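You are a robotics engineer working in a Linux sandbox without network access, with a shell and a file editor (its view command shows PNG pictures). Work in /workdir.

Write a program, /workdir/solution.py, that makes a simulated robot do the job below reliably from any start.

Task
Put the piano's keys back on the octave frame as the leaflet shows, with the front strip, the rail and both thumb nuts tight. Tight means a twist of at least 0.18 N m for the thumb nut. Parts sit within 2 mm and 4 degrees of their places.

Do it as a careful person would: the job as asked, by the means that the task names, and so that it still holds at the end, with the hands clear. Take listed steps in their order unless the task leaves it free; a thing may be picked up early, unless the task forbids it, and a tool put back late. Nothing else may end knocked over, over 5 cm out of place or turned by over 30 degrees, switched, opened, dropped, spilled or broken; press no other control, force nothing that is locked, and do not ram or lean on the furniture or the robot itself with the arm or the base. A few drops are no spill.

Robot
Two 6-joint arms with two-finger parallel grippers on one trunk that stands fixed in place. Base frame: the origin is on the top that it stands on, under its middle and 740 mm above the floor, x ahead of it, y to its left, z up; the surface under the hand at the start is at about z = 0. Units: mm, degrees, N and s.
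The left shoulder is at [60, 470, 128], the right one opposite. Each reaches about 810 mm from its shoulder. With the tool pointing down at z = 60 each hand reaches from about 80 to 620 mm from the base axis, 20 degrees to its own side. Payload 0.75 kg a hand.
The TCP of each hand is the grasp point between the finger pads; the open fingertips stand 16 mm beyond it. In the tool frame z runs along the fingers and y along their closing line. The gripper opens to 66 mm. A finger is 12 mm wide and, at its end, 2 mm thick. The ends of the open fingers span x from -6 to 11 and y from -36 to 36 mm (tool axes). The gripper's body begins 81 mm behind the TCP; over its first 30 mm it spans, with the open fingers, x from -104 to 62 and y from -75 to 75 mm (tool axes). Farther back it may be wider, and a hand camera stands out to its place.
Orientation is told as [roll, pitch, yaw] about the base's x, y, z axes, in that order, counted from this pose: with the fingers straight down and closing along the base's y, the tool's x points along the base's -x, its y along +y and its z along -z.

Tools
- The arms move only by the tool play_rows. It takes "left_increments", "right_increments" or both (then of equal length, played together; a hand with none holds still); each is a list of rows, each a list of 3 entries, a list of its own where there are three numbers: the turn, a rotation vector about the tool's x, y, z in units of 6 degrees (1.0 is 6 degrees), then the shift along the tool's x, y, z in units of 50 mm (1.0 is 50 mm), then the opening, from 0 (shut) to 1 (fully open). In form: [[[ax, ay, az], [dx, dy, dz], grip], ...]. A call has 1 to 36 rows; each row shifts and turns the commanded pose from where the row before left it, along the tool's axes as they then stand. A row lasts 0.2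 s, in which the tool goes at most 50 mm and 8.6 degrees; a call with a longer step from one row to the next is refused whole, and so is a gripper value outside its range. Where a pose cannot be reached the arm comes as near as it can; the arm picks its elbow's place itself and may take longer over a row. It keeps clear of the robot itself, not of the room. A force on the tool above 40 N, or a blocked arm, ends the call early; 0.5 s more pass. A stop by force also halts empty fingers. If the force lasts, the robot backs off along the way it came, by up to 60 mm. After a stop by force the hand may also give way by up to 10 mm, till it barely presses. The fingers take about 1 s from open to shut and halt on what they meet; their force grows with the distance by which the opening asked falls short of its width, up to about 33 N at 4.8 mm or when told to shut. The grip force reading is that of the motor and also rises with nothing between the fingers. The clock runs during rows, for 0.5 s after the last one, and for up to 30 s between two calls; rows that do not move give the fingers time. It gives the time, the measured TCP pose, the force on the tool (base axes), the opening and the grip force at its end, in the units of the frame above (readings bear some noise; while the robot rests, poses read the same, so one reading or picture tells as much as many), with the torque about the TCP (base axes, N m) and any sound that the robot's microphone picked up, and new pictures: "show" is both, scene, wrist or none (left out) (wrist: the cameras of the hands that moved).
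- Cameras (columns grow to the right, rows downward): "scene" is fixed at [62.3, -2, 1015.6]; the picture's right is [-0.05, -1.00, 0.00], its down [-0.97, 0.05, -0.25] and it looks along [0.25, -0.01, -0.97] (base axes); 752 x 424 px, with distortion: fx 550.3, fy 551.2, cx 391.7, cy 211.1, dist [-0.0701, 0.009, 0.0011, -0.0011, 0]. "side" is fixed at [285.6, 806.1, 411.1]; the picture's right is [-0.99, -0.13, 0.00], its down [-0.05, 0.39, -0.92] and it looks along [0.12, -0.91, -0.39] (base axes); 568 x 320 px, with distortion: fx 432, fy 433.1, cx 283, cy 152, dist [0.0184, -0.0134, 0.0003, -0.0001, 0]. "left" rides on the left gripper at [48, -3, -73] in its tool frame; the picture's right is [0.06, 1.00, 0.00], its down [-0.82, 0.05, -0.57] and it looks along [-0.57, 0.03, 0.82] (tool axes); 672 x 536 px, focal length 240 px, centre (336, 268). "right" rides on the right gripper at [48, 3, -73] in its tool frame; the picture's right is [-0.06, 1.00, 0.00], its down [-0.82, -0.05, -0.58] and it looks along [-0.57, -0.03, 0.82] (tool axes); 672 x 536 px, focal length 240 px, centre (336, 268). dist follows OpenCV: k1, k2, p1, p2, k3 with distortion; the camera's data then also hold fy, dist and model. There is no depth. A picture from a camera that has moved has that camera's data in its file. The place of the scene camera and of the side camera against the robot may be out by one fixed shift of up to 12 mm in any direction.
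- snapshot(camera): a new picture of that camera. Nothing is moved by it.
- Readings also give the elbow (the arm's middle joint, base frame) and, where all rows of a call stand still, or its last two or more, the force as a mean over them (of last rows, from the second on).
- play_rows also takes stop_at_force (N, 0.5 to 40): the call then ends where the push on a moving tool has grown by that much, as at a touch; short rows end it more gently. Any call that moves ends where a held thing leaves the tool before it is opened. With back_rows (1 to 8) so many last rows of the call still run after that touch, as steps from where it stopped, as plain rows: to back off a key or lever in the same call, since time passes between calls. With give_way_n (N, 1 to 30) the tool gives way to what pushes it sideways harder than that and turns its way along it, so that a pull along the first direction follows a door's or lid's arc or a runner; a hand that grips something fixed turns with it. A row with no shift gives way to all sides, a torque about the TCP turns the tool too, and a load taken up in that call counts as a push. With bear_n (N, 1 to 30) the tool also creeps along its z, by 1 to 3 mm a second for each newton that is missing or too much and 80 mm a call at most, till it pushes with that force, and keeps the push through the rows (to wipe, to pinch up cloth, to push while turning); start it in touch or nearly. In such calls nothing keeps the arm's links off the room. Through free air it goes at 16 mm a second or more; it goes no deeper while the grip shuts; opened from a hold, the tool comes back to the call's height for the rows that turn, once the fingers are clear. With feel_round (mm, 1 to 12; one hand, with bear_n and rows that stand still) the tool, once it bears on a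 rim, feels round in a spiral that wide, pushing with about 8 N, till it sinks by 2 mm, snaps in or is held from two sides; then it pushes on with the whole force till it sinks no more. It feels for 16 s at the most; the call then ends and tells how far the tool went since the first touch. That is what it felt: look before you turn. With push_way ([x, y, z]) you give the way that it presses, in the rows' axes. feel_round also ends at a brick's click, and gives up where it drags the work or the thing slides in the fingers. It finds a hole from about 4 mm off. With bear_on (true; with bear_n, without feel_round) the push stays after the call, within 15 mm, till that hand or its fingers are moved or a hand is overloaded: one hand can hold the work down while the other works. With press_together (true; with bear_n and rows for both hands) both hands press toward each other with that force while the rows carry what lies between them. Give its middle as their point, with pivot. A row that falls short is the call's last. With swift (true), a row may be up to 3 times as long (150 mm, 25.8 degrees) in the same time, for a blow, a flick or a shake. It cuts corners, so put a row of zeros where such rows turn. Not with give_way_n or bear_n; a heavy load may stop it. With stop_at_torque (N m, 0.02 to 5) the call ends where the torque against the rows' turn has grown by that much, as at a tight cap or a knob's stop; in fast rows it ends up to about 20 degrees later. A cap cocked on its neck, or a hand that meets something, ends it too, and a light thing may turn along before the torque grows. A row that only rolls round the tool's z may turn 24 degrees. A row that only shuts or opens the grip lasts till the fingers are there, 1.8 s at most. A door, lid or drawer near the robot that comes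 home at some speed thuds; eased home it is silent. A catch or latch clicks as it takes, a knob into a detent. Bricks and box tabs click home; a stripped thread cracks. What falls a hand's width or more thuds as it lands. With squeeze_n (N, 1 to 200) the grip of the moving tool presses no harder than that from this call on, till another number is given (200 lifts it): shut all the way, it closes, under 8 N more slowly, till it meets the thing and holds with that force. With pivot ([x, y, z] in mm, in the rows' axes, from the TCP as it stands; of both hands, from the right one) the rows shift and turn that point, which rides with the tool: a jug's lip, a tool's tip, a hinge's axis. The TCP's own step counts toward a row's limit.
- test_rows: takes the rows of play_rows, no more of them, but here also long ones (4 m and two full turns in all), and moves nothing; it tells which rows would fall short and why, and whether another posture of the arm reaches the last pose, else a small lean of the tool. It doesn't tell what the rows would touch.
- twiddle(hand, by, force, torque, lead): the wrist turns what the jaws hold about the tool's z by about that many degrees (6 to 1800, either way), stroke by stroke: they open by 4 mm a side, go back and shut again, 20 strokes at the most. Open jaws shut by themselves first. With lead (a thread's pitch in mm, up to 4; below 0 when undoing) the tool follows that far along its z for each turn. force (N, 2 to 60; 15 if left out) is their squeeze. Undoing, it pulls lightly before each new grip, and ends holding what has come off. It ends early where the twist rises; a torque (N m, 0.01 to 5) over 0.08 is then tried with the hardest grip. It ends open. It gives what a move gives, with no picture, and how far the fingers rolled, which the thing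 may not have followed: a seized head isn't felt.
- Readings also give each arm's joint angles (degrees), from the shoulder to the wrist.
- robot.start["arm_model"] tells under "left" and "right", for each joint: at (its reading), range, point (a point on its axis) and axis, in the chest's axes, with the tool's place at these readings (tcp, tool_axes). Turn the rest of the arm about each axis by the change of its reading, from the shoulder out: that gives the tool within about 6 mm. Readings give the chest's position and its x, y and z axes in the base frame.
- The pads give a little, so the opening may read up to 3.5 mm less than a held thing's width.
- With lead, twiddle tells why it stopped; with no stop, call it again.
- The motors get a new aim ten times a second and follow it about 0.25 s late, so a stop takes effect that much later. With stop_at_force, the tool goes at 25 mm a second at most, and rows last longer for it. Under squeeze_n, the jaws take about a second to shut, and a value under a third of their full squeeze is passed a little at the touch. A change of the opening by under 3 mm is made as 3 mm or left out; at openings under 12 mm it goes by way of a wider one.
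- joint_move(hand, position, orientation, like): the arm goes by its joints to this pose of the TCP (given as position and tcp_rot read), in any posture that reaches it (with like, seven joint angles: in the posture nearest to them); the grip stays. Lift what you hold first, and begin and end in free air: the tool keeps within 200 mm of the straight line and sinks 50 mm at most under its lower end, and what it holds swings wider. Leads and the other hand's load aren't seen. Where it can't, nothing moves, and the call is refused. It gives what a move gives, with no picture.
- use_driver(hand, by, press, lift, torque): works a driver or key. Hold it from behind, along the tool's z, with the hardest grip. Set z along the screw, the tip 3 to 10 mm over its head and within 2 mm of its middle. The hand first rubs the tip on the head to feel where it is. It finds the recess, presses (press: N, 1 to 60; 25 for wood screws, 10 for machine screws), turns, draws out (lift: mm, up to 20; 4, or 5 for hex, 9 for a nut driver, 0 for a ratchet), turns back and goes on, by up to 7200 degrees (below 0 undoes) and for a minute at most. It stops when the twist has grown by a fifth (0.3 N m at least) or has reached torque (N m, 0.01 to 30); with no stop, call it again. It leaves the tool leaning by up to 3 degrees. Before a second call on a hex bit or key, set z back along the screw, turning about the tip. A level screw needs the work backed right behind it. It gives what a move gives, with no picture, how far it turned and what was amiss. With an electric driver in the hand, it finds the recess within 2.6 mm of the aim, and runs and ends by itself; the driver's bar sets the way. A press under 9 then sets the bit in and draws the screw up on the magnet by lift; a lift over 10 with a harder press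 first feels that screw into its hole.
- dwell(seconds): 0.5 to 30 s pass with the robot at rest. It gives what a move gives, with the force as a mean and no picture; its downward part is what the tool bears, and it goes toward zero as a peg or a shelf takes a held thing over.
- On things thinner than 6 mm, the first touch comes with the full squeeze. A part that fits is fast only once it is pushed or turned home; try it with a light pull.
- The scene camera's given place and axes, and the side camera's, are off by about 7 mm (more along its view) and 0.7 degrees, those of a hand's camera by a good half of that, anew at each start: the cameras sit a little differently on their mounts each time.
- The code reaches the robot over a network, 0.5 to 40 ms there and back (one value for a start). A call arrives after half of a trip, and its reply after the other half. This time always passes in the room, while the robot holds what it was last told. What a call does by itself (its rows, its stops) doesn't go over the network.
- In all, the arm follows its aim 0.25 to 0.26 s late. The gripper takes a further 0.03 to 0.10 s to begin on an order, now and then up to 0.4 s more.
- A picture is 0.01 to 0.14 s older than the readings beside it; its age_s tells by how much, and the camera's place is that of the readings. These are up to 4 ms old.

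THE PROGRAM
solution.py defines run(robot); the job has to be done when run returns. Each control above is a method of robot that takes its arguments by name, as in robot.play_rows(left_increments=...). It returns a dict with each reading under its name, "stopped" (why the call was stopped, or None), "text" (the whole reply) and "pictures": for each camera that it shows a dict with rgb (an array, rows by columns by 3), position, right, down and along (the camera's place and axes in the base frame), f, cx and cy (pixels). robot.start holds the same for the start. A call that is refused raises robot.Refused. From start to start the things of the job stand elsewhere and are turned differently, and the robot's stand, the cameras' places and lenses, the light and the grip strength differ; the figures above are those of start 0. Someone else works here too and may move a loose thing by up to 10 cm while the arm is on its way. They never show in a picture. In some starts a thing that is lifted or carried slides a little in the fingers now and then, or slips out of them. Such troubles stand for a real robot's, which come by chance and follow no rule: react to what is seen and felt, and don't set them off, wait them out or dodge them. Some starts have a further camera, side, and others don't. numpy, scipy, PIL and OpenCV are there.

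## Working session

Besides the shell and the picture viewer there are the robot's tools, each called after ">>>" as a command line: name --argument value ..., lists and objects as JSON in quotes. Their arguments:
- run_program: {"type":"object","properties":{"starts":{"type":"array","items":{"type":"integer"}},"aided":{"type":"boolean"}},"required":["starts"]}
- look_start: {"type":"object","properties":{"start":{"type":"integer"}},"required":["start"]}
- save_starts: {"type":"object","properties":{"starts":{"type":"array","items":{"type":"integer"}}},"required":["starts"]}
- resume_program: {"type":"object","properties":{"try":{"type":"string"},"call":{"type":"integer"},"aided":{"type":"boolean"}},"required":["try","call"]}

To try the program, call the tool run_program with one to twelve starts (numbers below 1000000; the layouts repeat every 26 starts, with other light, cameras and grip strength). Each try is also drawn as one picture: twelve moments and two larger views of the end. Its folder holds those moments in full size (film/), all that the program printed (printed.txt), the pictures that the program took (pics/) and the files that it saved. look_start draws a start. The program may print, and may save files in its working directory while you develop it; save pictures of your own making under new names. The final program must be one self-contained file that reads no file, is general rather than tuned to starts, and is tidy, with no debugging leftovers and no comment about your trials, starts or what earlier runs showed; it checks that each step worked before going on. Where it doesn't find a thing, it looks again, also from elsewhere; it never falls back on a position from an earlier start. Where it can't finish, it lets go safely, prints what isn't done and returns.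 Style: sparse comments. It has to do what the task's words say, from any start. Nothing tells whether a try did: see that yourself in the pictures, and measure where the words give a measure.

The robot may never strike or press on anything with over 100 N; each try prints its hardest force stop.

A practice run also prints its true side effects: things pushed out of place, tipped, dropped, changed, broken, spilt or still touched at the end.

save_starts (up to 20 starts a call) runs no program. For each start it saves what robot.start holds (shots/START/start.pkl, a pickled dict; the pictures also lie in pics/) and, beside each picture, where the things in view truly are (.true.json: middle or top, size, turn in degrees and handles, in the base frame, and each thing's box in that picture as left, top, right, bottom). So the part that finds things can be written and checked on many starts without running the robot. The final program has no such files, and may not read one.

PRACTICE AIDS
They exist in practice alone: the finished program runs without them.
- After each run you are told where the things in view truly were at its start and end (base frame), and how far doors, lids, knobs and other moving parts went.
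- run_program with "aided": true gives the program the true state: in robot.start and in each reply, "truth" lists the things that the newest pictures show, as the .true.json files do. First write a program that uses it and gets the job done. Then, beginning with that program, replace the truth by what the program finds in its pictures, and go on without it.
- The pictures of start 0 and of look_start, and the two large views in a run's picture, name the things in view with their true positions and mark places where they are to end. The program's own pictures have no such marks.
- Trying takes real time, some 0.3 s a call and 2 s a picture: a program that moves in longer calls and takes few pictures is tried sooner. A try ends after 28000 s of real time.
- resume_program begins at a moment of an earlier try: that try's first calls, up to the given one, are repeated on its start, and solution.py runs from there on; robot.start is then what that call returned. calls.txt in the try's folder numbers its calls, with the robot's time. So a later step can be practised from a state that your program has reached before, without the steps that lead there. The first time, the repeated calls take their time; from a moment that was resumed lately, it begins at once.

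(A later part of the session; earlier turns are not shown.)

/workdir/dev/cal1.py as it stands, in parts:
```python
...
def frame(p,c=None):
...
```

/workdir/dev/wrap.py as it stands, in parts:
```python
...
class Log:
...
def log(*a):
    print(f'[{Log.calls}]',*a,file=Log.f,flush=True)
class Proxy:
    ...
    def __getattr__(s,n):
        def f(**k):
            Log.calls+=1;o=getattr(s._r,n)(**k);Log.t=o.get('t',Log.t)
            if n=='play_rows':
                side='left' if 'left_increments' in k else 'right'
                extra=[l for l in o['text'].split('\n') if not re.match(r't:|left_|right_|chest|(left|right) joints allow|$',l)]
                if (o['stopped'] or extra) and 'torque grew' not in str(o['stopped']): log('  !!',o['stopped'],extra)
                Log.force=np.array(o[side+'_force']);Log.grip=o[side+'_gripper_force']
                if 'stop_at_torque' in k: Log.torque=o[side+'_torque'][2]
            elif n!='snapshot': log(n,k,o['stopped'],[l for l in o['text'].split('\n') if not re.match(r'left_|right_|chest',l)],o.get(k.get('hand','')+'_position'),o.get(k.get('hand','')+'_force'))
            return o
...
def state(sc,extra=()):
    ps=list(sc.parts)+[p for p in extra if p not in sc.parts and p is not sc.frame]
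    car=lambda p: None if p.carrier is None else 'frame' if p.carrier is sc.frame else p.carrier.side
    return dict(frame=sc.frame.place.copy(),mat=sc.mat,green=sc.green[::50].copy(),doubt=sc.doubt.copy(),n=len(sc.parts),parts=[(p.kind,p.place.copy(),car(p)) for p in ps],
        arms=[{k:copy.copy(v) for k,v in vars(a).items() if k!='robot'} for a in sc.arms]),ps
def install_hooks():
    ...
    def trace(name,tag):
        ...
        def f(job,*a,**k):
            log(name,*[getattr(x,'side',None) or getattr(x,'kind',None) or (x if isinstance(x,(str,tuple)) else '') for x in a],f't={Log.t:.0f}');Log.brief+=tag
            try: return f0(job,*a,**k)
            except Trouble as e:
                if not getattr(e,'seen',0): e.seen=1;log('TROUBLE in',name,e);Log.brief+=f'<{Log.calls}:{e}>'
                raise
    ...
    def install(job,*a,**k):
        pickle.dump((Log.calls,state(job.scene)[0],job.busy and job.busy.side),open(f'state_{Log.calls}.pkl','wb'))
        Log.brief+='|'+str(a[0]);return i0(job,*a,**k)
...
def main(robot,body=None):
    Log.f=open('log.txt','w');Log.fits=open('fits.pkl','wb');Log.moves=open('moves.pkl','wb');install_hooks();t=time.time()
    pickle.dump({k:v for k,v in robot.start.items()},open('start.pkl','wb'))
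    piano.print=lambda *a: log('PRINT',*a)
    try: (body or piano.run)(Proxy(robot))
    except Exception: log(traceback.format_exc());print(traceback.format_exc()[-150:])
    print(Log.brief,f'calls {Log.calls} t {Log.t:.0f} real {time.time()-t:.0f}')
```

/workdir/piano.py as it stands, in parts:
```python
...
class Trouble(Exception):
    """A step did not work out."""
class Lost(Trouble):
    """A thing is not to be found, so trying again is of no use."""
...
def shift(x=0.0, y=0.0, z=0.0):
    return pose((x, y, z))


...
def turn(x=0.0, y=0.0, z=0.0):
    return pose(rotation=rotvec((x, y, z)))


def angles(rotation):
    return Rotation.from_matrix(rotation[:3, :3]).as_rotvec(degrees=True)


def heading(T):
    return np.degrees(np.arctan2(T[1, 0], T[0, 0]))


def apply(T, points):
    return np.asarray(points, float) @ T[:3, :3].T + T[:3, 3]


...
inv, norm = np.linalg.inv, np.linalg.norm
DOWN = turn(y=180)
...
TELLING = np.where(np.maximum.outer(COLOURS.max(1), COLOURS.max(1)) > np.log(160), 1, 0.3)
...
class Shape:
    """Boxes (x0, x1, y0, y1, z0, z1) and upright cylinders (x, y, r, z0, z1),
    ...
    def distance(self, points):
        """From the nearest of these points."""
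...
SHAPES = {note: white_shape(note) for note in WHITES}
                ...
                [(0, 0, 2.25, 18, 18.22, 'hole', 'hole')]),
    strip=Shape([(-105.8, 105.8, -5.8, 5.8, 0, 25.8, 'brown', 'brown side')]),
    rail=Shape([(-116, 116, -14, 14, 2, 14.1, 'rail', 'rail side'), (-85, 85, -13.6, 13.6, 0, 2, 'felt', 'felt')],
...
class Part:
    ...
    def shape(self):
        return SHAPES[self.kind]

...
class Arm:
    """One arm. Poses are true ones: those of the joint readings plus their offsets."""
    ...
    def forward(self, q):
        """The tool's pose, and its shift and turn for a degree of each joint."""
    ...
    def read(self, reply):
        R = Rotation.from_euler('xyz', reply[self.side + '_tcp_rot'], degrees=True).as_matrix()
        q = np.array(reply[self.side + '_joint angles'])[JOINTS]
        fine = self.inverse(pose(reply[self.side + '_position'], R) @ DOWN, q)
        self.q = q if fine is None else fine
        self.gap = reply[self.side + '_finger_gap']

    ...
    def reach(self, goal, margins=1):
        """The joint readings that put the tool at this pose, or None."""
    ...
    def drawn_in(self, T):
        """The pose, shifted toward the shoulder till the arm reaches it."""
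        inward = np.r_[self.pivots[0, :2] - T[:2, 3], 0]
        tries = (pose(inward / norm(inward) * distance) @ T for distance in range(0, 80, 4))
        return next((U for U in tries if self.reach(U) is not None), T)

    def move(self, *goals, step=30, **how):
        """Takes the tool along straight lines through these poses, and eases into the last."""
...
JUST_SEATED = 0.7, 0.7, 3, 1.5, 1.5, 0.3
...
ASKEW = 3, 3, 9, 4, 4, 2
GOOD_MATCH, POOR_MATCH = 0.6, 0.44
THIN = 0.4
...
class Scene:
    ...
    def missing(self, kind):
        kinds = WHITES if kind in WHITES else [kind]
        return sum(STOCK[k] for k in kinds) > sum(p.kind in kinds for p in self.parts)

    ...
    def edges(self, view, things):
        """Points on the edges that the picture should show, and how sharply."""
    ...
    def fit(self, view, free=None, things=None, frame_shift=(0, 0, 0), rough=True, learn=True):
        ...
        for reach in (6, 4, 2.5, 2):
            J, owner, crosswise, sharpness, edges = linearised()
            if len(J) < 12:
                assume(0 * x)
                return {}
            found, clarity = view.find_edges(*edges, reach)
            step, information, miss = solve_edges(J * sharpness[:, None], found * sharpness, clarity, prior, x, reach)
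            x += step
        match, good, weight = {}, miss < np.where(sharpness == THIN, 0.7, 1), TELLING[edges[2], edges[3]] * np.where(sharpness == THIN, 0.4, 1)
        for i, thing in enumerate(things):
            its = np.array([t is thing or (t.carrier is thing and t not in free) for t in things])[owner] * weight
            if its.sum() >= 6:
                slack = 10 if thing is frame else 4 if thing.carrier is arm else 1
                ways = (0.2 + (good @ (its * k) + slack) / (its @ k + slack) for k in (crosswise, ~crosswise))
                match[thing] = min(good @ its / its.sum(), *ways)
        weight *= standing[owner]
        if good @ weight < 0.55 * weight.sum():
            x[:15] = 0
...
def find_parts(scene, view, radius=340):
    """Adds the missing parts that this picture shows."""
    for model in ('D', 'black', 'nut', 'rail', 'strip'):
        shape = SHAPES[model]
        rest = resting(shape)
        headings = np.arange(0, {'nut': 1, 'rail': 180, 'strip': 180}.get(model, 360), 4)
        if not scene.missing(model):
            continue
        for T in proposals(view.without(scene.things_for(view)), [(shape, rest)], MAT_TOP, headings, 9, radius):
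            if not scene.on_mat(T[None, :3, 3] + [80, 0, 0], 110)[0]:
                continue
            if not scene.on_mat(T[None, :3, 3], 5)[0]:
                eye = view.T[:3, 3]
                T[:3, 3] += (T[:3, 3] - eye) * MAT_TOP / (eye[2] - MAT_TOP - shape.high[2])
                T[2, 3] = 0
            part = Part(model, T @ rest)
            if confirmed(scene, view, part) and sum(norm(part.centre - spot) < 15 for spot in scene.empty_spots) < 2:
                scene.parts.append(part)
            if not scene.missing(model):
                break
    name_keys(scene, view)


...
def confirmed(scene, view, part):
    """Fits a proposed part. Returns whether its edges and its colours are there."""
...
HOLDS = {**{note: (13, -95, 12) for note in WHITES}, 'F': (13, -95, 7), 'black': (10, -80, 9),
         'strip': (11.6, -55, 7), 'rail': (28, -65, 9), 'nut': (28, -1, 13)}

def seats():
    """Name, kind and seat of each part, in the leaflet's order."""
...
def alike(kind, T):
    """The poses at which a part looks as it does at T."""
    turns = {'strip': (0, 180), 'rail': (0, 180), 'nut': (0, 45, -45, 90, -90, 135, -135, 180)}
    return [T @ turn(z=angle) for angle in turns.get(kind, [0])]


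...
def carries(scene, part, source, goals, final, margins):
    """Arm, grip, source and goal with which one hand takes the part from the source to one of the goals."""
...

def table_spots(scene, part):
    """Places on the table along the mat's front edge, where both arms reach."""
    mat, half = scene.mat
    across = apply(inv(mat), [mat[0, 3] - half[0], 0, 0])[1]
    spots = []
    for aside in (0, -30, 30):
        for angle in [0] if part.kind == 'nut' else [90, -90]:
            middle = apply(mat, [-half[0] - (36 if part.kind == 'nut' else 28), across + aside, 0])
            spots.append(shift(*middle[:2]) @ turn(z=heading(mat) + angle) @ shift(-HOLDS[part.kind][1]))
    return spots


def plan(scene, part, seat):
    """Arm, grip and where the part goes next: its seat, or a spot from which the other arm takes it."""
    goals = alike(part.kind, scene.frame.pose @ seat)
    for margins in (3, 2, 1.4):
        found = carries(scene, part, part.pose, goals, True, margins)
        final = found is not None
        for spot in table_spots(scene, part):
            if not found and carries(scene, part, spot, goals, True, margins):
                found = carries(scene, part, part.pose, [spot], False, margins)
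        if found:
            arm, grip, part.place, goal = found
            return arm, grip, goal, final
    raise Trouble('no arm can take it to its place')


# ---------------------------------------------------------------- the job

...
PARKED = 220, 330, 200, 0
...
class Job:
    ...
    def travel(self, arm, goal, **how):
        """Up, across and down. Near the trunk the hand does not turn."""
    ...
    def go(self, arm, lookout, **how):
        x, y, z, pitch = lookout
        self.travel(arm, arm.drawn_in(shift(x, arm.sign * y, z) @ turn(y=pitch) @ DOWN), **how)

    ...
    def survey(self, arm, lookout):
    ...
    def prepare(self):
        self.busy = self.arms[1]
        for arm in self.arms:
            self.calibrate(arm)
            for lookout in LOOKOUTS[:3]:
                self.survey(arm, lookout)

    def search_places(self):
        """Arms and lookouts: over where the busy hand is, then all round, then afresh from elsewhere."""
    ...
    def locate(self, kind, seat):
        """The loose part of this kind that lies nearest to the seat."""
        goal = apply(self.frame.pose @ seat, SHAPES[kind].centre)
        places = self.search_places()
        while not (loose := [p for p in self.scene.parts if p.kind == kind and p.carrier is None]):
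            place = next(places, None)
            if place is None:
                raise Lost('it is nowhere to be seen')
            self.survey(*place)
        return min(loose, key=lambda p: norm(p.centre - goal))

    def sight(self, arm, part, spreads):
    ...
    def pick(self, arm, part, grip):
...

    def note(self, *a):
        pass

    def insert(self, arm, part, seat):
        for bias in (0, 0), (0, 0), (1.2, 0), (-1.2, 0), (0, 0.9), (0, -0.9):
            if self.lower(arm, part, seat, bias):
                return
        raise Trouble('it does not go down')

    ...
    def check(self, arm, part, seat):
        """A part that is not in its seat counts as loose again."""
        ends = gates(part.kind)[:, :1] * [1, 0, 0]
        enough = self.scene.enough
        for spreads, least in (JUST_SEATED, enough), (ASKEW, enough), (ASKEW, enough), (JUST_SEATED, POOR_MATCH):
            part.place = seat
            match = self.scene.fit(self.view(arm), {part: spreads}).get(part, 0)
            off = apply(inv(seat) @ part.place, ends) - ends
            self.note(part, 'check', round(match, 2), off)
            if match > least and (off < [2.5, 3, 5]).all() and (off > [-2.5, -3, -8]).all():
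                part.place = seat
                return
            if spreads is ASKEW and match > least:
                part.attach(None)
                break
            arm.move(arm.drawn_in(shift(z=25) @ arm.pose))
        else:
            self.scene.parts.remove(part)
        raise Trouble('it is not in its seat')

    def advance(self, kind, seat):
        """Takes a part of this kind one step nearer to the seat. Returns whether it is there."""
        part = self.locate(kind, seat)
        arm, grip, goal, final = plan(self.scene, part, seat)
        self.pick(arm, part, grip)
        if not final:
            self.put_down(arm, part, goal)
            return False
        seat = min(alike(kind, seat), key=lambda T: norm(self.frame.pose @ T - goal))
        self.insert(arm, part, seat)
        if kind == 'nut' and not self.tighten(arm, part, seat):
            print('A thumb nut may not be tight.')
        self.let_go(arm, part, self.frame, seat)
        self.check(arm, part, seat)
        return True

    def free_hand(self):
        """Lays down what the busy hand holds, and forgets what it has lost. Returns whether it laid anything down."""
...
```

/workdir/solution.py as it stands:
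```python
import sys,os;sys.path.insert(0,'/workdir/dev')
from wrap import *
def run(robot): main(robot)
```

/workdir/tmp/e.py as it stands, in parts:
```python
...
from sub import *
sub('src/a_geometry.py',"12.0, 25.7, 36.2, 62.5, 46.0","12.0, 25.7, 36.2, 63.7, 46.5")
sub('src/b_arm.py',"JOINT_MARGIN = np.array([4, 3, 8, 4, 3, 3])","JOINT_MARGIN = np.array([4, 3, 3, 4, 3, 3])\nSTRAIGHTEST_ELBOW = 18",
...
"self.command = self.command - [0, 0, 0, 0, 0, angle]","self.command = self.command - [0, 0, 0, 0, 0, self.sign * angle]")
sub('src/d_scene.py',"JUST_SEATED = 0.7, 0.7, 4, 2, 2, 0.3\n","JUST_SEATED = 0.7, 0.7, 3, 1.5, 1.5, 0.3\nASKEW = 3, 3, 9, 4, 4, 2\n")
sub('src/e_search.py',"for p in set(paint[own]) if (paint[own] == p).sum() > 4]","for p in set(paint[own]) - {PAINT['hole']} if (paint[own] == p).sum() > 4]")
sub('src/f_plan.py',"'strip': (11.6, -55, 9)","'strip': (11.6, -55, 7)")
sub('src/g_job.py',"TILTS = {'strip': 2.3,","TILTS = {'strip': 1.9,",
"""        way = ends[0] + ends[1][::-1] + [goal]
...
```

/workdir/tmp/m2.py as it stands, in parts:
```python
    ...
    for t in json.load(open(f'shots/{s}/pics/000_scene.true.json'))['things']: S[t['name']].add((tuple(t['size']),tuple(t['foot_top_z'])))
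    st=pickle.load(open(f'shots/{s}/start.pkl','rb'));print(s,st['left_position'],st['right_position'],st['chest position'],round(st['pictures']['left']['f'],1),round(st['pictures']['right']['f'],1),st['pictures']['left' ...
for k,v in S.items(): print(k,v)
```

View /workdir/tmp/a.jpg

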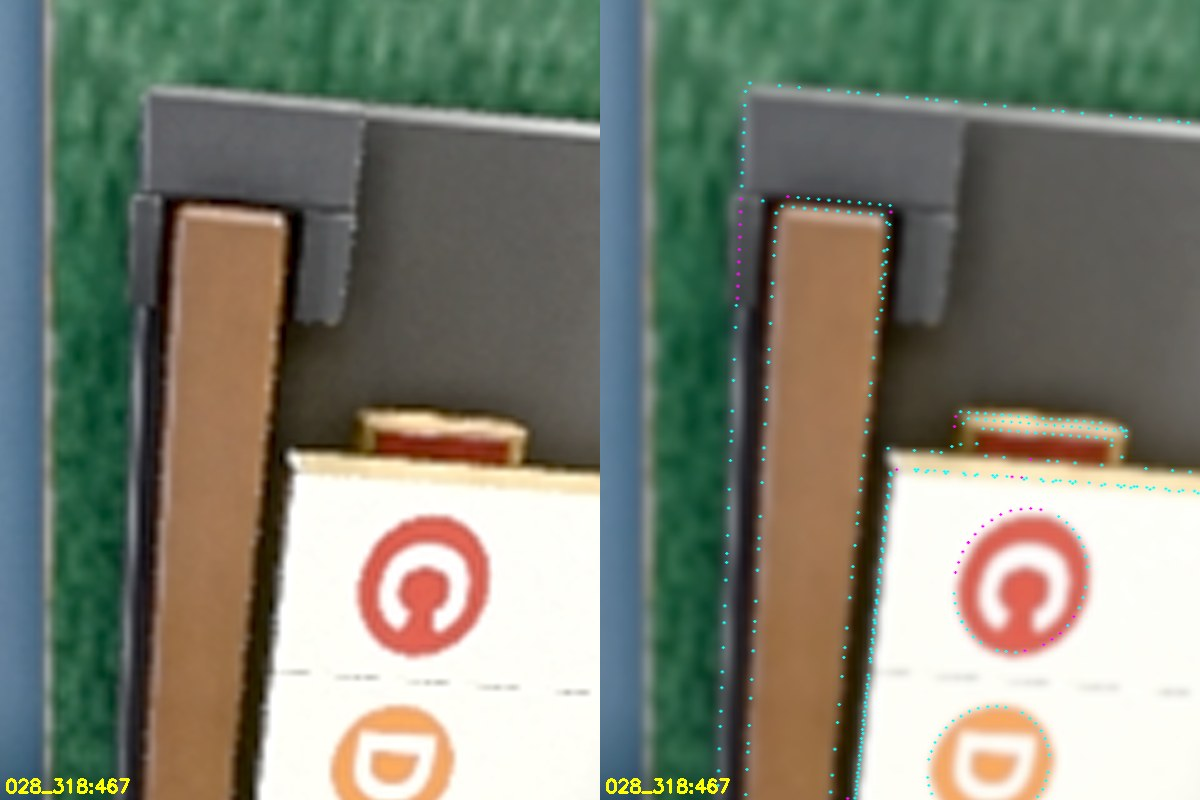

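```bash
cd /workdir; cp -r src tmp/src_1900; cat build.sh; python - <<'E'
import re
def sub(f,a,b):
    s=open(f).read();assert s.count(a)==1,(f,a,s.count(a));open(f,'w').write(s.replace(a,b))
sub('src/a_geometry.py',"strip=Shape([(-105.8, 105.8, -5.8, 5.8, 0, 25.8, 'brown', 'brown side')])","strip=Shape([(-105.8, 105.8, -6, 6, 0, 25.8, 'brown', 'brown side')])")
sub('src/f_plan.py',"'strip': (11.6, -55, 7)","'strip': (12, -55, 7)")
sub('src/d_scene.py',"""        match, good, weight = {}, miss < np.where(sharpness == THIN, 0.7, 1), TELLING[edges[2], edges[3]] * np.where(sharpness == THIN, 0.4, 1)
""","""        match, thin = {}, sharpness == THIN
        good, weight = miss < np.where(thin, 0.7, 1), TELLING[edges[2], edges[3]] * np.where(thin, 0.4, 1)
""")
sub('src/e_search.py',"""            if confirmed(scene, view, part) and sum(norm(part.centre - spot) < 15 for spot in scene.empty_spots) < 2:
                scene.parts.append(part)
""","""            if confirmed(scene, view, part) and sum(norm(part.centre - p) < 15 for p in scene.empty_spots) < 2:
                scene.parts.append(part)
""")
sub('src/g_job.py','''        """The loose part of this kind that lies nearest to the seat."""
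        goal = apply(self.frame.pose @ seat, SHAPES[kind].centre)
        places = self.search_places()
        while not (loose := [p for p in self.scene.parts if p.kind == kind and p.carrier is None]):
            place = next(places, None)
            if place is None:
                raise Lost('it is nowhere to be seen')
            self.survey(*place)
        return min(loose, key=lambda p: norm(p.centre - goal))
''','''        """The loose parts of this kind, the nearest to the seat first. One that is astray is looked for."""
        goal = apply(self.frame.pose @ seat, SHAPES[kind].centre)
        for looks, place in enumerate(self.search_places()):
            loose = [p for p in self.scene.parts if p.kind == kind and p.carrier is None]
            if loose and (looks > 4 or not self.scene.missing(kind)):
                return sorted(loose, key=lambda p: norm(p.centre - goal))
            self.survey(*place)
        raise Lost('it is nowhere to be seen')
''')
sub('src/g_job.py','''        part = self.locate(kind, seat)
        arm, grip, goal, final = plan(self.scene, part, seat)
''','''        part, arm, grip, goal, final = plan(self.scene, self.locate(kind, seat), seat)
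''')
sub('src/g_job.py','''        for spreads, least in (JUST_SEATED, enough), (ASKEW, enough), (ASKEW, enough), (JUST_SEATED, POOR_MATCH):
            part.place = seat
''','''        for look, spreads in enumerate((JUST_SEATED, JUST_SEATED, ASKEW, ASKEW, JUST_SEATED)):
            part.place, least = seat, self.scene.enough if look < 4 else POOR_MATCH
''')
sub('src/g_job.py','''        enough = self.scene.enough
''','')
sub('src/g_job.py',"arm.move(arm.drawn_in(shift(z=25) @ arm.pose))","arm.move(arm.drawn_in(shift(-20, 0, 15) @ arm.pose))")
s=open('src/f_plan.py').read();i=s.index('def table_spots')
s=s[:i]+'''def table_spots(scene, part):
    """Free places on the table along the mat's front edge, where both arms reach."""
    mat, half = scene.mat
    across = apply(inv(mat), [mat[0, 3] - half[0], 0, 0])[1]
    others = [p for p in scene.parts if p is not part]
    for out, aside, angle in itertools.product((28, 68), (0, -30, 30), [0] if part.kind == 'nut' else [90, -90]):
        middle = apply(mat, [-half[0] - out - 8 * (part.kind == 'nut'), across + aside, 0])
        spot = shift(*middle[:2]) @ turn(z=heading(mat) + angle) @ shift(-HOLDS[part.kind][1])
        if all(p.shape.distance(apply(inv(p.pose) @ spot, part.shape.points[::9])) > 12 for p in others):
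            yield spot


def plan(scene, parts, seat):
    """Part, arm, grip and where the part goes next: its seat, or a spot from which the other arm takes it."""
    for margins, part in itertools.product((3, 2, 1.4), parts):
        goals = alike(part.kind, scene.frame.pose @ seat)
        found = carries(scene, part, part.pose, goals, True, margins)
        final = found is not None
        for spot in table_spots(scene, part):
            if not found and carries(scene, part, spot, goals, True, margins):
                found = carries(scene, part, part.pose, [spot], False, margins)
        if found:
            arm, grip, part.place, goal = found
            return part, arm, grip, goal, final
    raise Trouble('no arm can take it to its place')


'''
open('src/f_plan.py','w').write(s)
E
cat > build.sh <<'E'
#!/bin/sh
cd /workdir; cat src/[a-z]_*.py > piano.py
python - <<'P'
import re
s=open('/workdir/piano.py').read()
s=s.replace("    def note(self, *a):\n        pass\n\n","")
s=re.sub(r"(?m)^ *self\.note\(.*\n","",s)
open('/workdir/final.py','w').write(s)
P
E
./build.sh; cat dev/t7.py; cat dev/fake.py | head -70
```

```text
#!/bin/sh
cat /workdir/src/[a-z]_*.py > /workdir/piano.py
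from util import *
# offline planner test on true layouts
st=pickle.load(open('shots/0/start.pkl','rb'))
for sid in map(int,sys.argv[1:]):
    arms=[Arm(types.SimpleNamespace(start=st),s) for s in('left','right')];sc=Scene(arms)
    th=truth_parts(json.load(open(f'shots/{sid}/pics/000_scene.true.json'))['things']);F=th[0].pose
    sc.frame.place=F;sc.parts=th[1:]
    for y in(300,235):
        if not any(p.kind=='nut' and abs((inv(F)@p.pose)[1,3]-y)<25 for p in sc.parts): sc.parts.append(Part('nut',F@shift(-107,y,12)))
    sc.mat=F@shift(38),np.array([165,388]);t=time.time();o=[]
    for name,kind,seat in seats():
        goal=apply(F@seat,SHAPES[kind].centre);p=min([p for p in sc.parts if p.kind==kind and p.carrier is None],key=lambda p:norm(p.centre-goal));s=name.split()[-1]+':'
        for k in range(3):
            try: arm,g,goal,final=plan(sc,p,seat)
            except Trouble as e: s+='FAIL';break
            tip=apply(g,TIP);s+=arm.side[0]+(f'{arm.reach(shift(z=40)@goal@g)[2]:.0f}' if final and kind in('rail','strip','nut') else '')+('r' if g[1,1]<0 else '')+(f'({tip[0]:.0f},{np.degrees(np.arcsin(g[0,2])):.0f})' if kind in('rail','strip') or abs(tip[0]-HOLDS[kind][1])>1 else '')
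            p.place=goal
            if final: p.attach(sc.frame);break
            s+='>'
        o.append(s)
    print(sid,F[:2,3].round().astype(int),round(heading(F)),''.join(o).count('>'),*[x for x in o if 'FAIL' in x],*o[-4:])
"""offline stand-in robot for smoke tests: python dev/fake.py START [maxcalls] [fault=call ...]"""
from util import *
import shutil,importlib.util
class Refused(Exception): pass
class Done(BaseException): pass
RGB=np.array(list(PAINTS.values()))[:,:3]
class Fake:
    Refused=Refused
    def __init__(s,sid,faults={},limit=9999):
        sid%=26;s.start=pickle.load(open(f'/workdir/shots/{sid}/start.pkl','rb'));s.faults=faults;s.n=0;s.limit=limit
        s.arms={k:Arm(s,k) for k in('left','right')};sc=s.sc=Scene(list(s.arms.values()))
        th=truth_parts(json.load(open(f'/workdir/shots/{sid}/pics/000_scene.true.json'))['things']);F=sc.frame.place=th[0].pose;sc.parts=th[1:]
        for y in(300,235):
            if sc.missing('nut') and not any(p.kind=='nut' and abs((inv(F)@p.pose)[1,3]-y)<25 for p in sc.parts): sc.parts.append(Part('nut',F@shift(-107,y,12)))
        for p in sc.parts:
            if p.kind=='rail': p.place[2,3]=12
        sc.mat=F@shift(38),np.array([165,388]);s.cmd={k:a.pose for k,a in s.arms.items()}
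    def reply(s,**k):
        o=dict(stopped=None,text='',t=s.n,pictures={});s.n+=1
        if s.n>s.limit: raise Done
        for n,a in s.arms.items():
            T=a.pose;o[n+'_position']=list(T[:3,3]);o[n+'_tcp_rot']=list(Rotation.from_matrix((T@DOWN)[:3,:3]).as_euler('xyz',degrees=True))
            o[n+'_joint angles']=list(np.insert(a.q,2,0));o[n+'_finger_gap']=a.gap;o[n+'_force']=o[n+'_torque']=[0,0,0];o[n+'_gripper_force']=0
        return {**o,**k}
    def held(s,a): return next((p for p in s.sc.parts if p.carrier is a),None)
    def drop(s,p,roll=0):
        p.attach(None);F=s.sc.frame
        for _,k,seat in seats():
            for T in alike(k,seat):
                d=inv(F.pose@T)@p.pose
                if k==p.kind and norm(d[:2,3])<2.5 and d[2,3]<20 and (k=='nut' or norm(angles(d))<3):
                    p.carrier=F;p.place=shift(z=max(d[2,3],0)*(k=='nut'))@T;return
        c=p.centre;p.place=shift(c[0],c[1],12*s.sc.on_mat(c[None])[0])@turn(z=heading(p.pose))@resting(p.shape,roll)
    def fingers(s,a,g):
        p=s.held(a);w=lambda p:HOLDS[p.kind][0]-1
        if p and g>w(p): s.drop(p);p=None
        if not p and g<a.gap:
            pts=apply(a.pose,[(4,y,14) for y in np.linspace(-a.gap/2,a.gap/2,15)])
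            p=next((p for p in s.sc.parts if g<w(p) and p.shape.distance(apply(inv(p.pose),pts))==0),None)
            if p: p.attach(a);p.place[1,3]=0
        a.gap=max(g,w(p)) if p else g
    def play_rows(s,left_increments=None,right_increments=None,**k):
        n='left' if left_increments else 'right';a=s.arms[n];rows=left_increments or right_increments
        assert 1<=len(rows)<=36;json.dumps(rows);json.dumps(k)
        for r,d,g in rows:
            assert norm(d)<=1.001 and 0<=g<=1 and (norm(r)*6<=8.6 or norm(r[:2])<1e-6 and abs(r[2])<=4),(r,d,g)
            s.cmd[n]=s.cmd[n]@pose(np.array(d)*50,rotvec(np.array(r)*6));a.q=a.inverse(s.cmd[n],a.q)
        s.fingers(a,g*66);p=s.held(a)
        if 'stop_at_torque' in k and p:
            h=(inv(s.sc.frame.pose)@p.pose)[2,3]-RAIL_TOP;d=min(h,sum(r[0][2] for r in rows)/60);p.place=shift(z=d)@p.place
            if d==h: return s.reply(stopped='the torque grew')
        for f,c in list(s.faults.items()):
            if s.n>=c:
                p=s.held(a);loose=[p for p in s.sc.parts if p.carrier is None]
                if f[:4] in('drop','side'):
                    if not p: continue
                    s.drop(p,90*(f[:4]=='side'));a.gap=0
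                elif f=='slide':
                    if not p: continue
                    p.place=turn(y=6)@shift(3,0,3)@p.place
                elif f=='frame': s.sc.frame.place=shift(-20,-12)@s.sc.frame.place@turn(z=4)
                elif f=='move':
                    p=min(loose,key=lambda p:norm(p.centre-a.pose[:3,3]));p.place=shift(-70,15)@p.place
                elif f=='stop': del s.faults[f];return s.reply(stopped='force')
                print('fault',f,s.n);del s.faults[f]
        return s.reply()
    def twiddle(s,hand,by,lead=0,**k):
        a=s.arms[hand];s.fingers(a,0);p=s.held(a);h=(inv(s.sc.frame.pose)@p.pose)[2,3]-69;d=min(h,by/360)
        s.cmd[hand]=s.cmd[hand]@shift(z=d);a.q=a.inverse(s.cmd[hand],a.q);s.fingers(a,35)
        return s.reply(stopped='the twist rose' if d==h else None)
```

```bash
cd /workdir; sed -i 's/try: arm,g,goal,final=plan(sc,p,seat)/try: p,arm,g,goal,final=plan(sc,[p],seat)/' dev/t7.py; export OMP_NUM_THREADS=1; (python dev/t7.py $(seq 0 12) > tmp/t7a.txt &  python dev/t7.py $(seq 13 25) > tmp/t7b.txt; wait); cat tmp/t7a.txt tmp/t7b.txt | cut -c1-60 | grep -c FAIL; timeout 400 python dev/fake.py 3 120 drop=50 | tail -3 | cut -c1-300; cp final.py solution.py; grep -n "note(" solution.py; wc solution.py
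```

```text
0
fault drop 53
ssssss|C pLc|D p<54:the fingers missed it>spdpLc|E pL (cut)
seated 2 calls 121
 1427  8942 69919 solution.py
```

>>> run_program --starts '[422,426]'

```text
start 422: the program ran to its end; ended at 1058 s after 676 calls; force stops 0; side effects: none; picture: runs/029_start422/film.png
truly, at the start (base frame, mm): octave frame middle [289.0, -13.0, 48.0], turned -95.0 degrees; red-dot key middle [334.0, 299.0, 22.0], turned -95.0 degrees; black piano key middle [287.0, -272.0, 28.0], turned -95.0 degrees; orange-dot key middle [294.0, -174.0, 22.0], turned -95.0 degrees; black piano key middle [283.0, -314.0, 28.0], turned -95.0 degrees; yellow-dot key middle [325.0, 200.0, 22.0], turned -95.0 degrees; green-dot key middle [290.0, -224.0, 22.0], turned -95.0 degrees; black piano key middle [280.0, -356.0, 28.0], turned -95.0 degrees; blue-dot key middle [338.0, 349.0, 22.0], turned -95.0 degrees; black piano key middle [407.0, -268.0, 28.0], turned -5.0 degrees; purple-dot key middle [321.0, 150.0, 22.0], turned -95.0 degrees; black piano key middle [449.0, -271.0, 28.0], turned -5.0 degrees; pink-dot key middle [329.0, 249.0, 22.0], turned -95.0 degrees; front strip middle [479.0, 237.0, 25.0], turned -95.0 degrees; key rail middle [457.0, -27.0, 19.0], turned -95.0 degrees; thumb nut middle [208.0, 295.0, 21.0], turned -95.0 degrees
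truly, at the end (base frame, mm): octave frame middle [288.0, -11.0, 48.0], turned -94.0 degrees; red-dot key middle [301.0, 58.0, 46.0], turned -94.0 degrees; black piano key middle [326.0, 47.0, 52.0], turned -94.0 degrees; orange-dot key middle [300.0, 35.0, 46.0], turned -94.0 degrees; black piano key middle [320.0, -49.0, 52.0], turned -94.0 degrees; yellow-dot key middle [297.0, 12.0, 46.0], turned -94.0 degrees; green-dot key middle [297.0, -12.0, 46.0], turned -94.0 degrees; black piano key middle [318.0, -75.0, 52.0], turned -94.0 degrees; blue-dot key middle [295.0, -36.0, 46.0], turned -94.0 degrees; black piano key middle [324.0, 20.0, 52.0], turned -94.0 degrees; purple-dot key middle [293.0, -59.0, 46.0], turned -94.0 degrees; black piano key middle [321.0, -22.0, 52.0], turned -94.0 degrees; pink-dot key middle [291.0, -82.0, 46.0], turned -94.0 degrees; front strip middle [185.0, -4.0, 39.0], turned -94.0 degrees; key rail middle [355.0, -16.0, 64.0], turned -94.0 degrees; thumb nut middle [347.0, -120.0, 80.0], turned -4.0 degrees

start 426: the program ran to its end; ended at 1224 s after 768 calls; force stops 0; side effects: none; picture: runs/029_start426/film.png
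truly, at the start (base frame, mm): octave frame middle [294.0, 91.0, 48.0], turned -93.0 degrees; red-dot key middle [331.0, 404.0, 22.0], turned -93.0 degrees; black piano key middle [297.0, -168.0, 28.0], turned -93.0 degrees; orange-dot key middle [302.0, -70.0, 22.0], turned -93.0 degrees; black piano key middle [294.0, -210.0, 28.0], turned -93.0 degrees; yellow-dot key middle [324.0, 305.0, 22.0], turned -93.0 degrees; green-dot key middle [299.0, -120.0, 22.0], turned -93.0 degrees; black piano key middle [292.0, -252.0, 28.0], turned -93.0 degrees; blue-dot key middle [334.0, 454.0, 22.0], turned -93.0 degrees; black piano key middle [417.0, -161.0, 28.0], turned -3.0 degrees; purple-dot key middle [321.0, 255.0, 22.0], turned -93.0 degrees; black piano key middle [459.0, -163.0, 28.0], turned -3.0 degrees; pink-dot key middle [327.0, 354.0, 22.0], turned -93.0 degrees; front strip middle [477.0, 345.0, 25.0], turned -93.0 degrees; key rail middle [461.0, 81.0, 19.0], turned -93.0 degrees; thumb nut middle [205.0, 397.0, 21.0], turned -93.0 degrees
truly, at the end (base frame, mm): octave frame middle [293.0, 91.0, 48.0], turned -93.0 degrees; red-dot key middle [305.0, 161.0, 46.0], turned -93.0 degrees; black piano key middle [330.0, 150.0, 52.0], turned -93.0 degrees; orange-dot key middle [304.0, 137.0, 46.0], turned -93.0 degrees; black piano key middle [325.0, 54.0, 52.0], turned -93.0 degrees; yellow-dot key middle [303.0, 115.0, 46.0], turned -93.0 degrees; green-dot key middle [301.0, 90.0, 46.0], turned -93.0 degrees; black piano key middle [324.0, 27.0, 52.0], turned -93.0 degrees; blue-dot key middle [300.0, 67.0, 46.0], turned -93.0 degrees; black piano key middle [329.0, 122.0, 52.0], turned -93.0 degrees; purple-dot key middle [299.0, 44.0, 46.0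], turned -93.0 degrees; black piano key middle [327.0, 81.0, 52.0], turned -93.0 degrees; pink-dot key middle [298.0, 20.0, 46.0], turned -93.0 degrees; front strip middle [191.0, 97.0, 39.0], turned -93.0 degrees; key rail middle [359.0, 87.0, 64.0], turned -93.0 degrees; thumb nut middle [205.0, 397.0, 21.0], turned -93.0 degrees
Stopped at the right thumb nut: the left arm stopped: out of reach. Not in place: right thumb nut
```

```bash
cd /workdir; cat runs/029_start426/printed.txt; tail -75 runs/029_start426/calls.txt | cut -c1-200 | head -60
```

```text
Stopped at the right thumb nut: the left arm stopped: out of reach. Not in place: right thumb nut
694 1131.3 s play_rows
695 1132.5 s play_rows
696 1135.8 s play_rows
697 1135.8 s snapshot
698 1137.4 s play_rows
699 1137.4 s snapshot
700 1139.6 s play_rows
701 1143.0 s play_rows
702 1143.7 s play_rows
703 1144.8 s play_rows
704 1145.5 s play_rows
705 1146.7 s play_rows
706 1149.0 s play_rows
707 1149.0 s snapshot
708 1153.5 s play_rows
709 1153.6 s snapshot
710 1155.4 s play_rows
711 1155.4 s snapshot
712 1156.7 s play_rows
713 1159.2 s play_rows
714 1159.3 s snapshot
715 1161.1 s play_rows
716 1161.1 s snapshot
717 1162.2 s play_rows
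718 1164.7 s play_rows
719 1164.7 s snapshot
720 1166.6 s play_rows
721 1166.6 s snapshot
722 1167.8 s play_rows
723 1170.4 s play_rows
724 1170.4 s snapshot
725 1172.2 s play_rows
726 1172.3 s snapshot
727 1173.5 s play_rows
728 1176.0 s play_rows
729 1176.1 s snapshot
730 1177.9 s play_rows
731 1178.0 s snapshot
732 1179.2 s play_rows
733 1181.7 s play_rows
734 1181.8 s snapshot
735 1183.6 s play_rows
736 1183.6 s snapshot
737 1184.7 s play_rows
738 1187.2 s play_rows
739 1187.2 s snapshot
740 1189.1 s play_rows
741 1189.1 s snapshot
742 1190.3 s play_rows
743 1192.9 s play_rows
744 1192.9 s snapshot
745 1194.8 s play_rows
746 1194.8 s snapshot
747 1196.0 s play_rows
748 1198.6 s play_rows
749 1198.6 s snapshot
750 1200.4 s play_rows
751 1200.5 s snapshot
752 1201.7 s play_rows
753 1204.2 s play_rows
```

View /workdir/runs/029_start426/film.png

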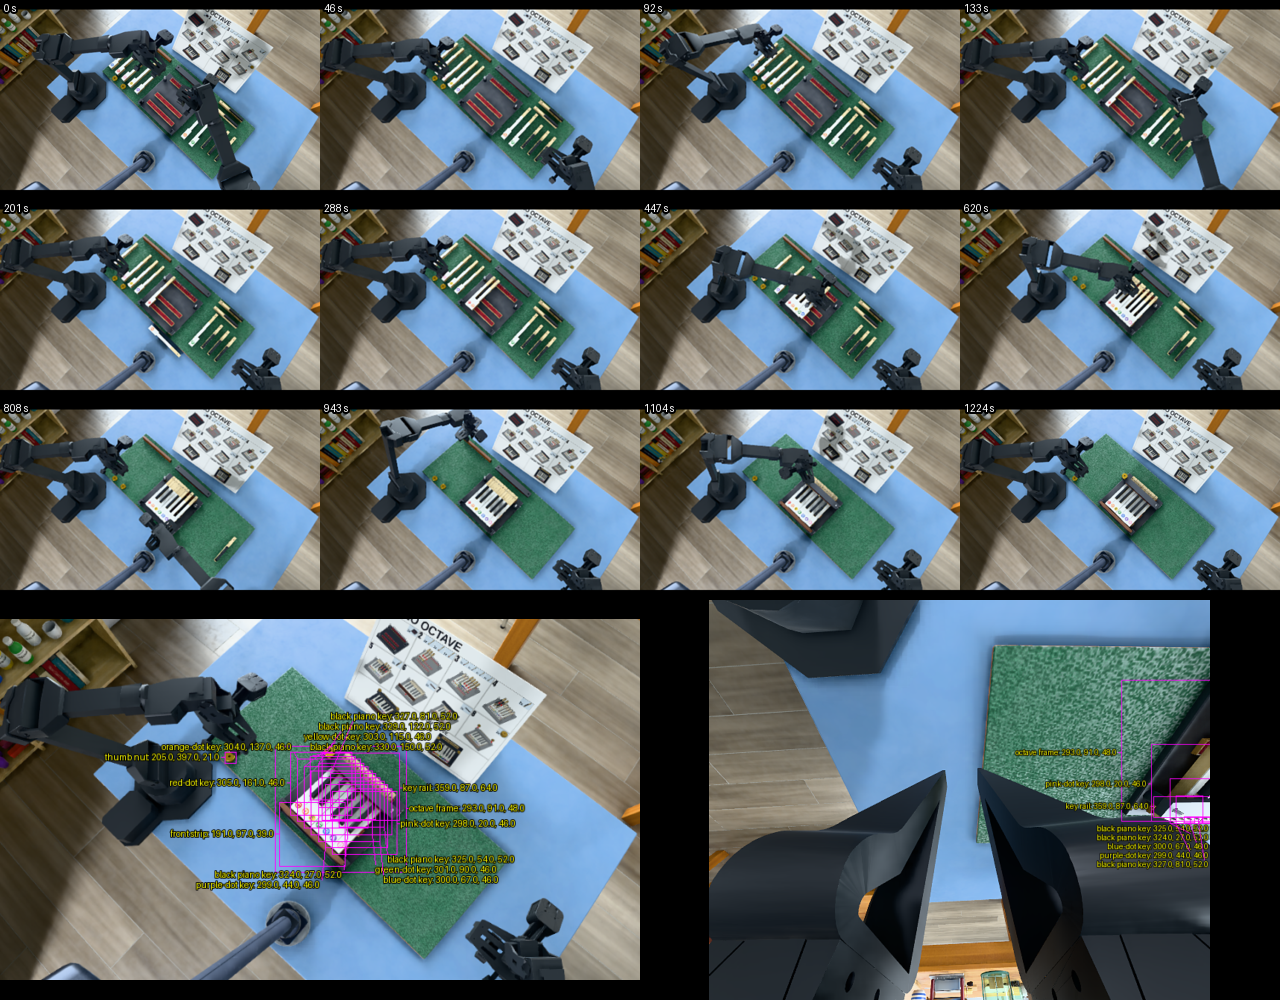

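```bash
cd /workdir; cat > dev/drop1.py <<'E'
import sys,os;sys.path.insert(0,'/workdir/dev')
from wrap import *
def zone(job):
    a=job.arms[0];robot=job.robot;out=[]
    for r in (130,150,170,190):
        for az in (-30,10):
            p=a.pivots[0,:2]+r*np.array([np.cos(np.radians(az)),np.sin(np.radians(az))])
            job.travel(a,shift(*(a.pivots[0,:2]+260*np.array([np.cos(np.radians(az)),np.sin(np.radians(az))])),130)@DOWN)
            for yaw in range(-180,180,45):
                T=shift(*p,32)@turn(z=yaw)@DOWN;q=a.reach(T)
                if q is None: log('zone',r,az,yaw,'no ik');continue
                c=a.forward(a.command)[0];j=a.command.copy();rows=[]
                for q1 in (j+np.r_[0,0,0,0,0,(q[5]-j[5])/2],np.r_[j[:5],q[5]],a.reach(shift(z=60)@T) if a.reach(shift(z=60)@T) is not None else q,q):
                    U=a.forward(q1)[0];s=inv(c)@U;rows.append([(angles(s)/6).tolist(),(s[:3,3]/50).tolist(),.7]);c=U
                o=robot._r.test_rows(left_increments=rows);log('zone',r,az,yaw,q,o['text'][:300].replace('\n',' '))
def body(robot):
    job=Job(robot);job.prepare();rng=np.random.default_rng(int(abs(robot.start['left_position'][0])*10))
    if rng.random()<.25: zone(job)
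    send0=Arm.send;D=dict(k=None)
    def send(a,rows,**how):
        if D['k']:
            k=D['k'];D['k']=None;a.opening=(a.gap+14)/66
            rows=[r if i<k-1 else [r[0],r[1],a.opening] for i,r in enumerate(rows[:k+1])]
            o=send0(a,rows,**how);a.command=a.q.copy();raise Trouble('dropped')
        return send0(a,rows,**how)
    Arm.send=send
    S=seats();order=list(rng.permutation(len(S)))+[12,14,15]
    for i in order:
        name,kind,seat=S[i];sc=job.scene
        loose=[p for p in sc.parts if p.kind==kind and p.carrier is None]
        if not loose: continue
        try:
            part,arm,grip,goal,final=plan(sc,[loose[rng.integers(len(loose))]],seat)
            job.pick(arm,part,grip);c=part.centre;k=D['k']=int(rng.integers(3,7))
            try: job.travel(arm,shift(z=40)@goal@inv(part.place))
            except Trouble: pass
            sc.parts.remove(part);n=len(sc.parts)
            job.survey(*next(job.search_places()))
            log('DROP',kind,k,c,'found',[(p.kind,p.centre) for p in sc.parts[n:]],'side',arm.side)
            pickle.dump((Log.calls,state(sc)[0],job.busy.side),open(f'state_{Log.calls}.pkl','wb'))
            Log.brief+=f'|{kind}'+('' if any(p.kind==kind for p in sc.parts[n:]) else f'?{Log.calls}')
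        except Trouble as e:
            log('FAILED',kind,e);D['k']=None
            try: job.free_hand()
            except Trouble: pass
    job.go(job.busy,PARKED);Log.brief=re.sub(r'<[^>]*>|[sp](?=[sp|<])','',Log.brief)
def run(robot): main(robot,body)
E
cp dev/drop1.py solution.py; python - <<'E'
s=open('/workdir/dev/wrap.py').read()
s=s.replace("Log.brief+=f'<{Log.calls}:{e}>'","Log.brief+=f'<{Log.calls}:{str(e)[:14]+str(e)[44:64] if len(str(e))>44 else e}>'")
s=s.replace("extra=[l for l in o['text'].split('\\n') if not re.match(r't:|left_|right_|chest|(left|right) joints allow|$',l)]","extra=[l for l in o['text'].split('\\n') if not re.match(r't:|left_|right_|chest|stops so far|(left|right) joints allow|$',l)]")
open('/workdir/dev/wrap.py','w').write(s)
E
grep -c "stops so far" dev/wrap.py
```

```text
1
```

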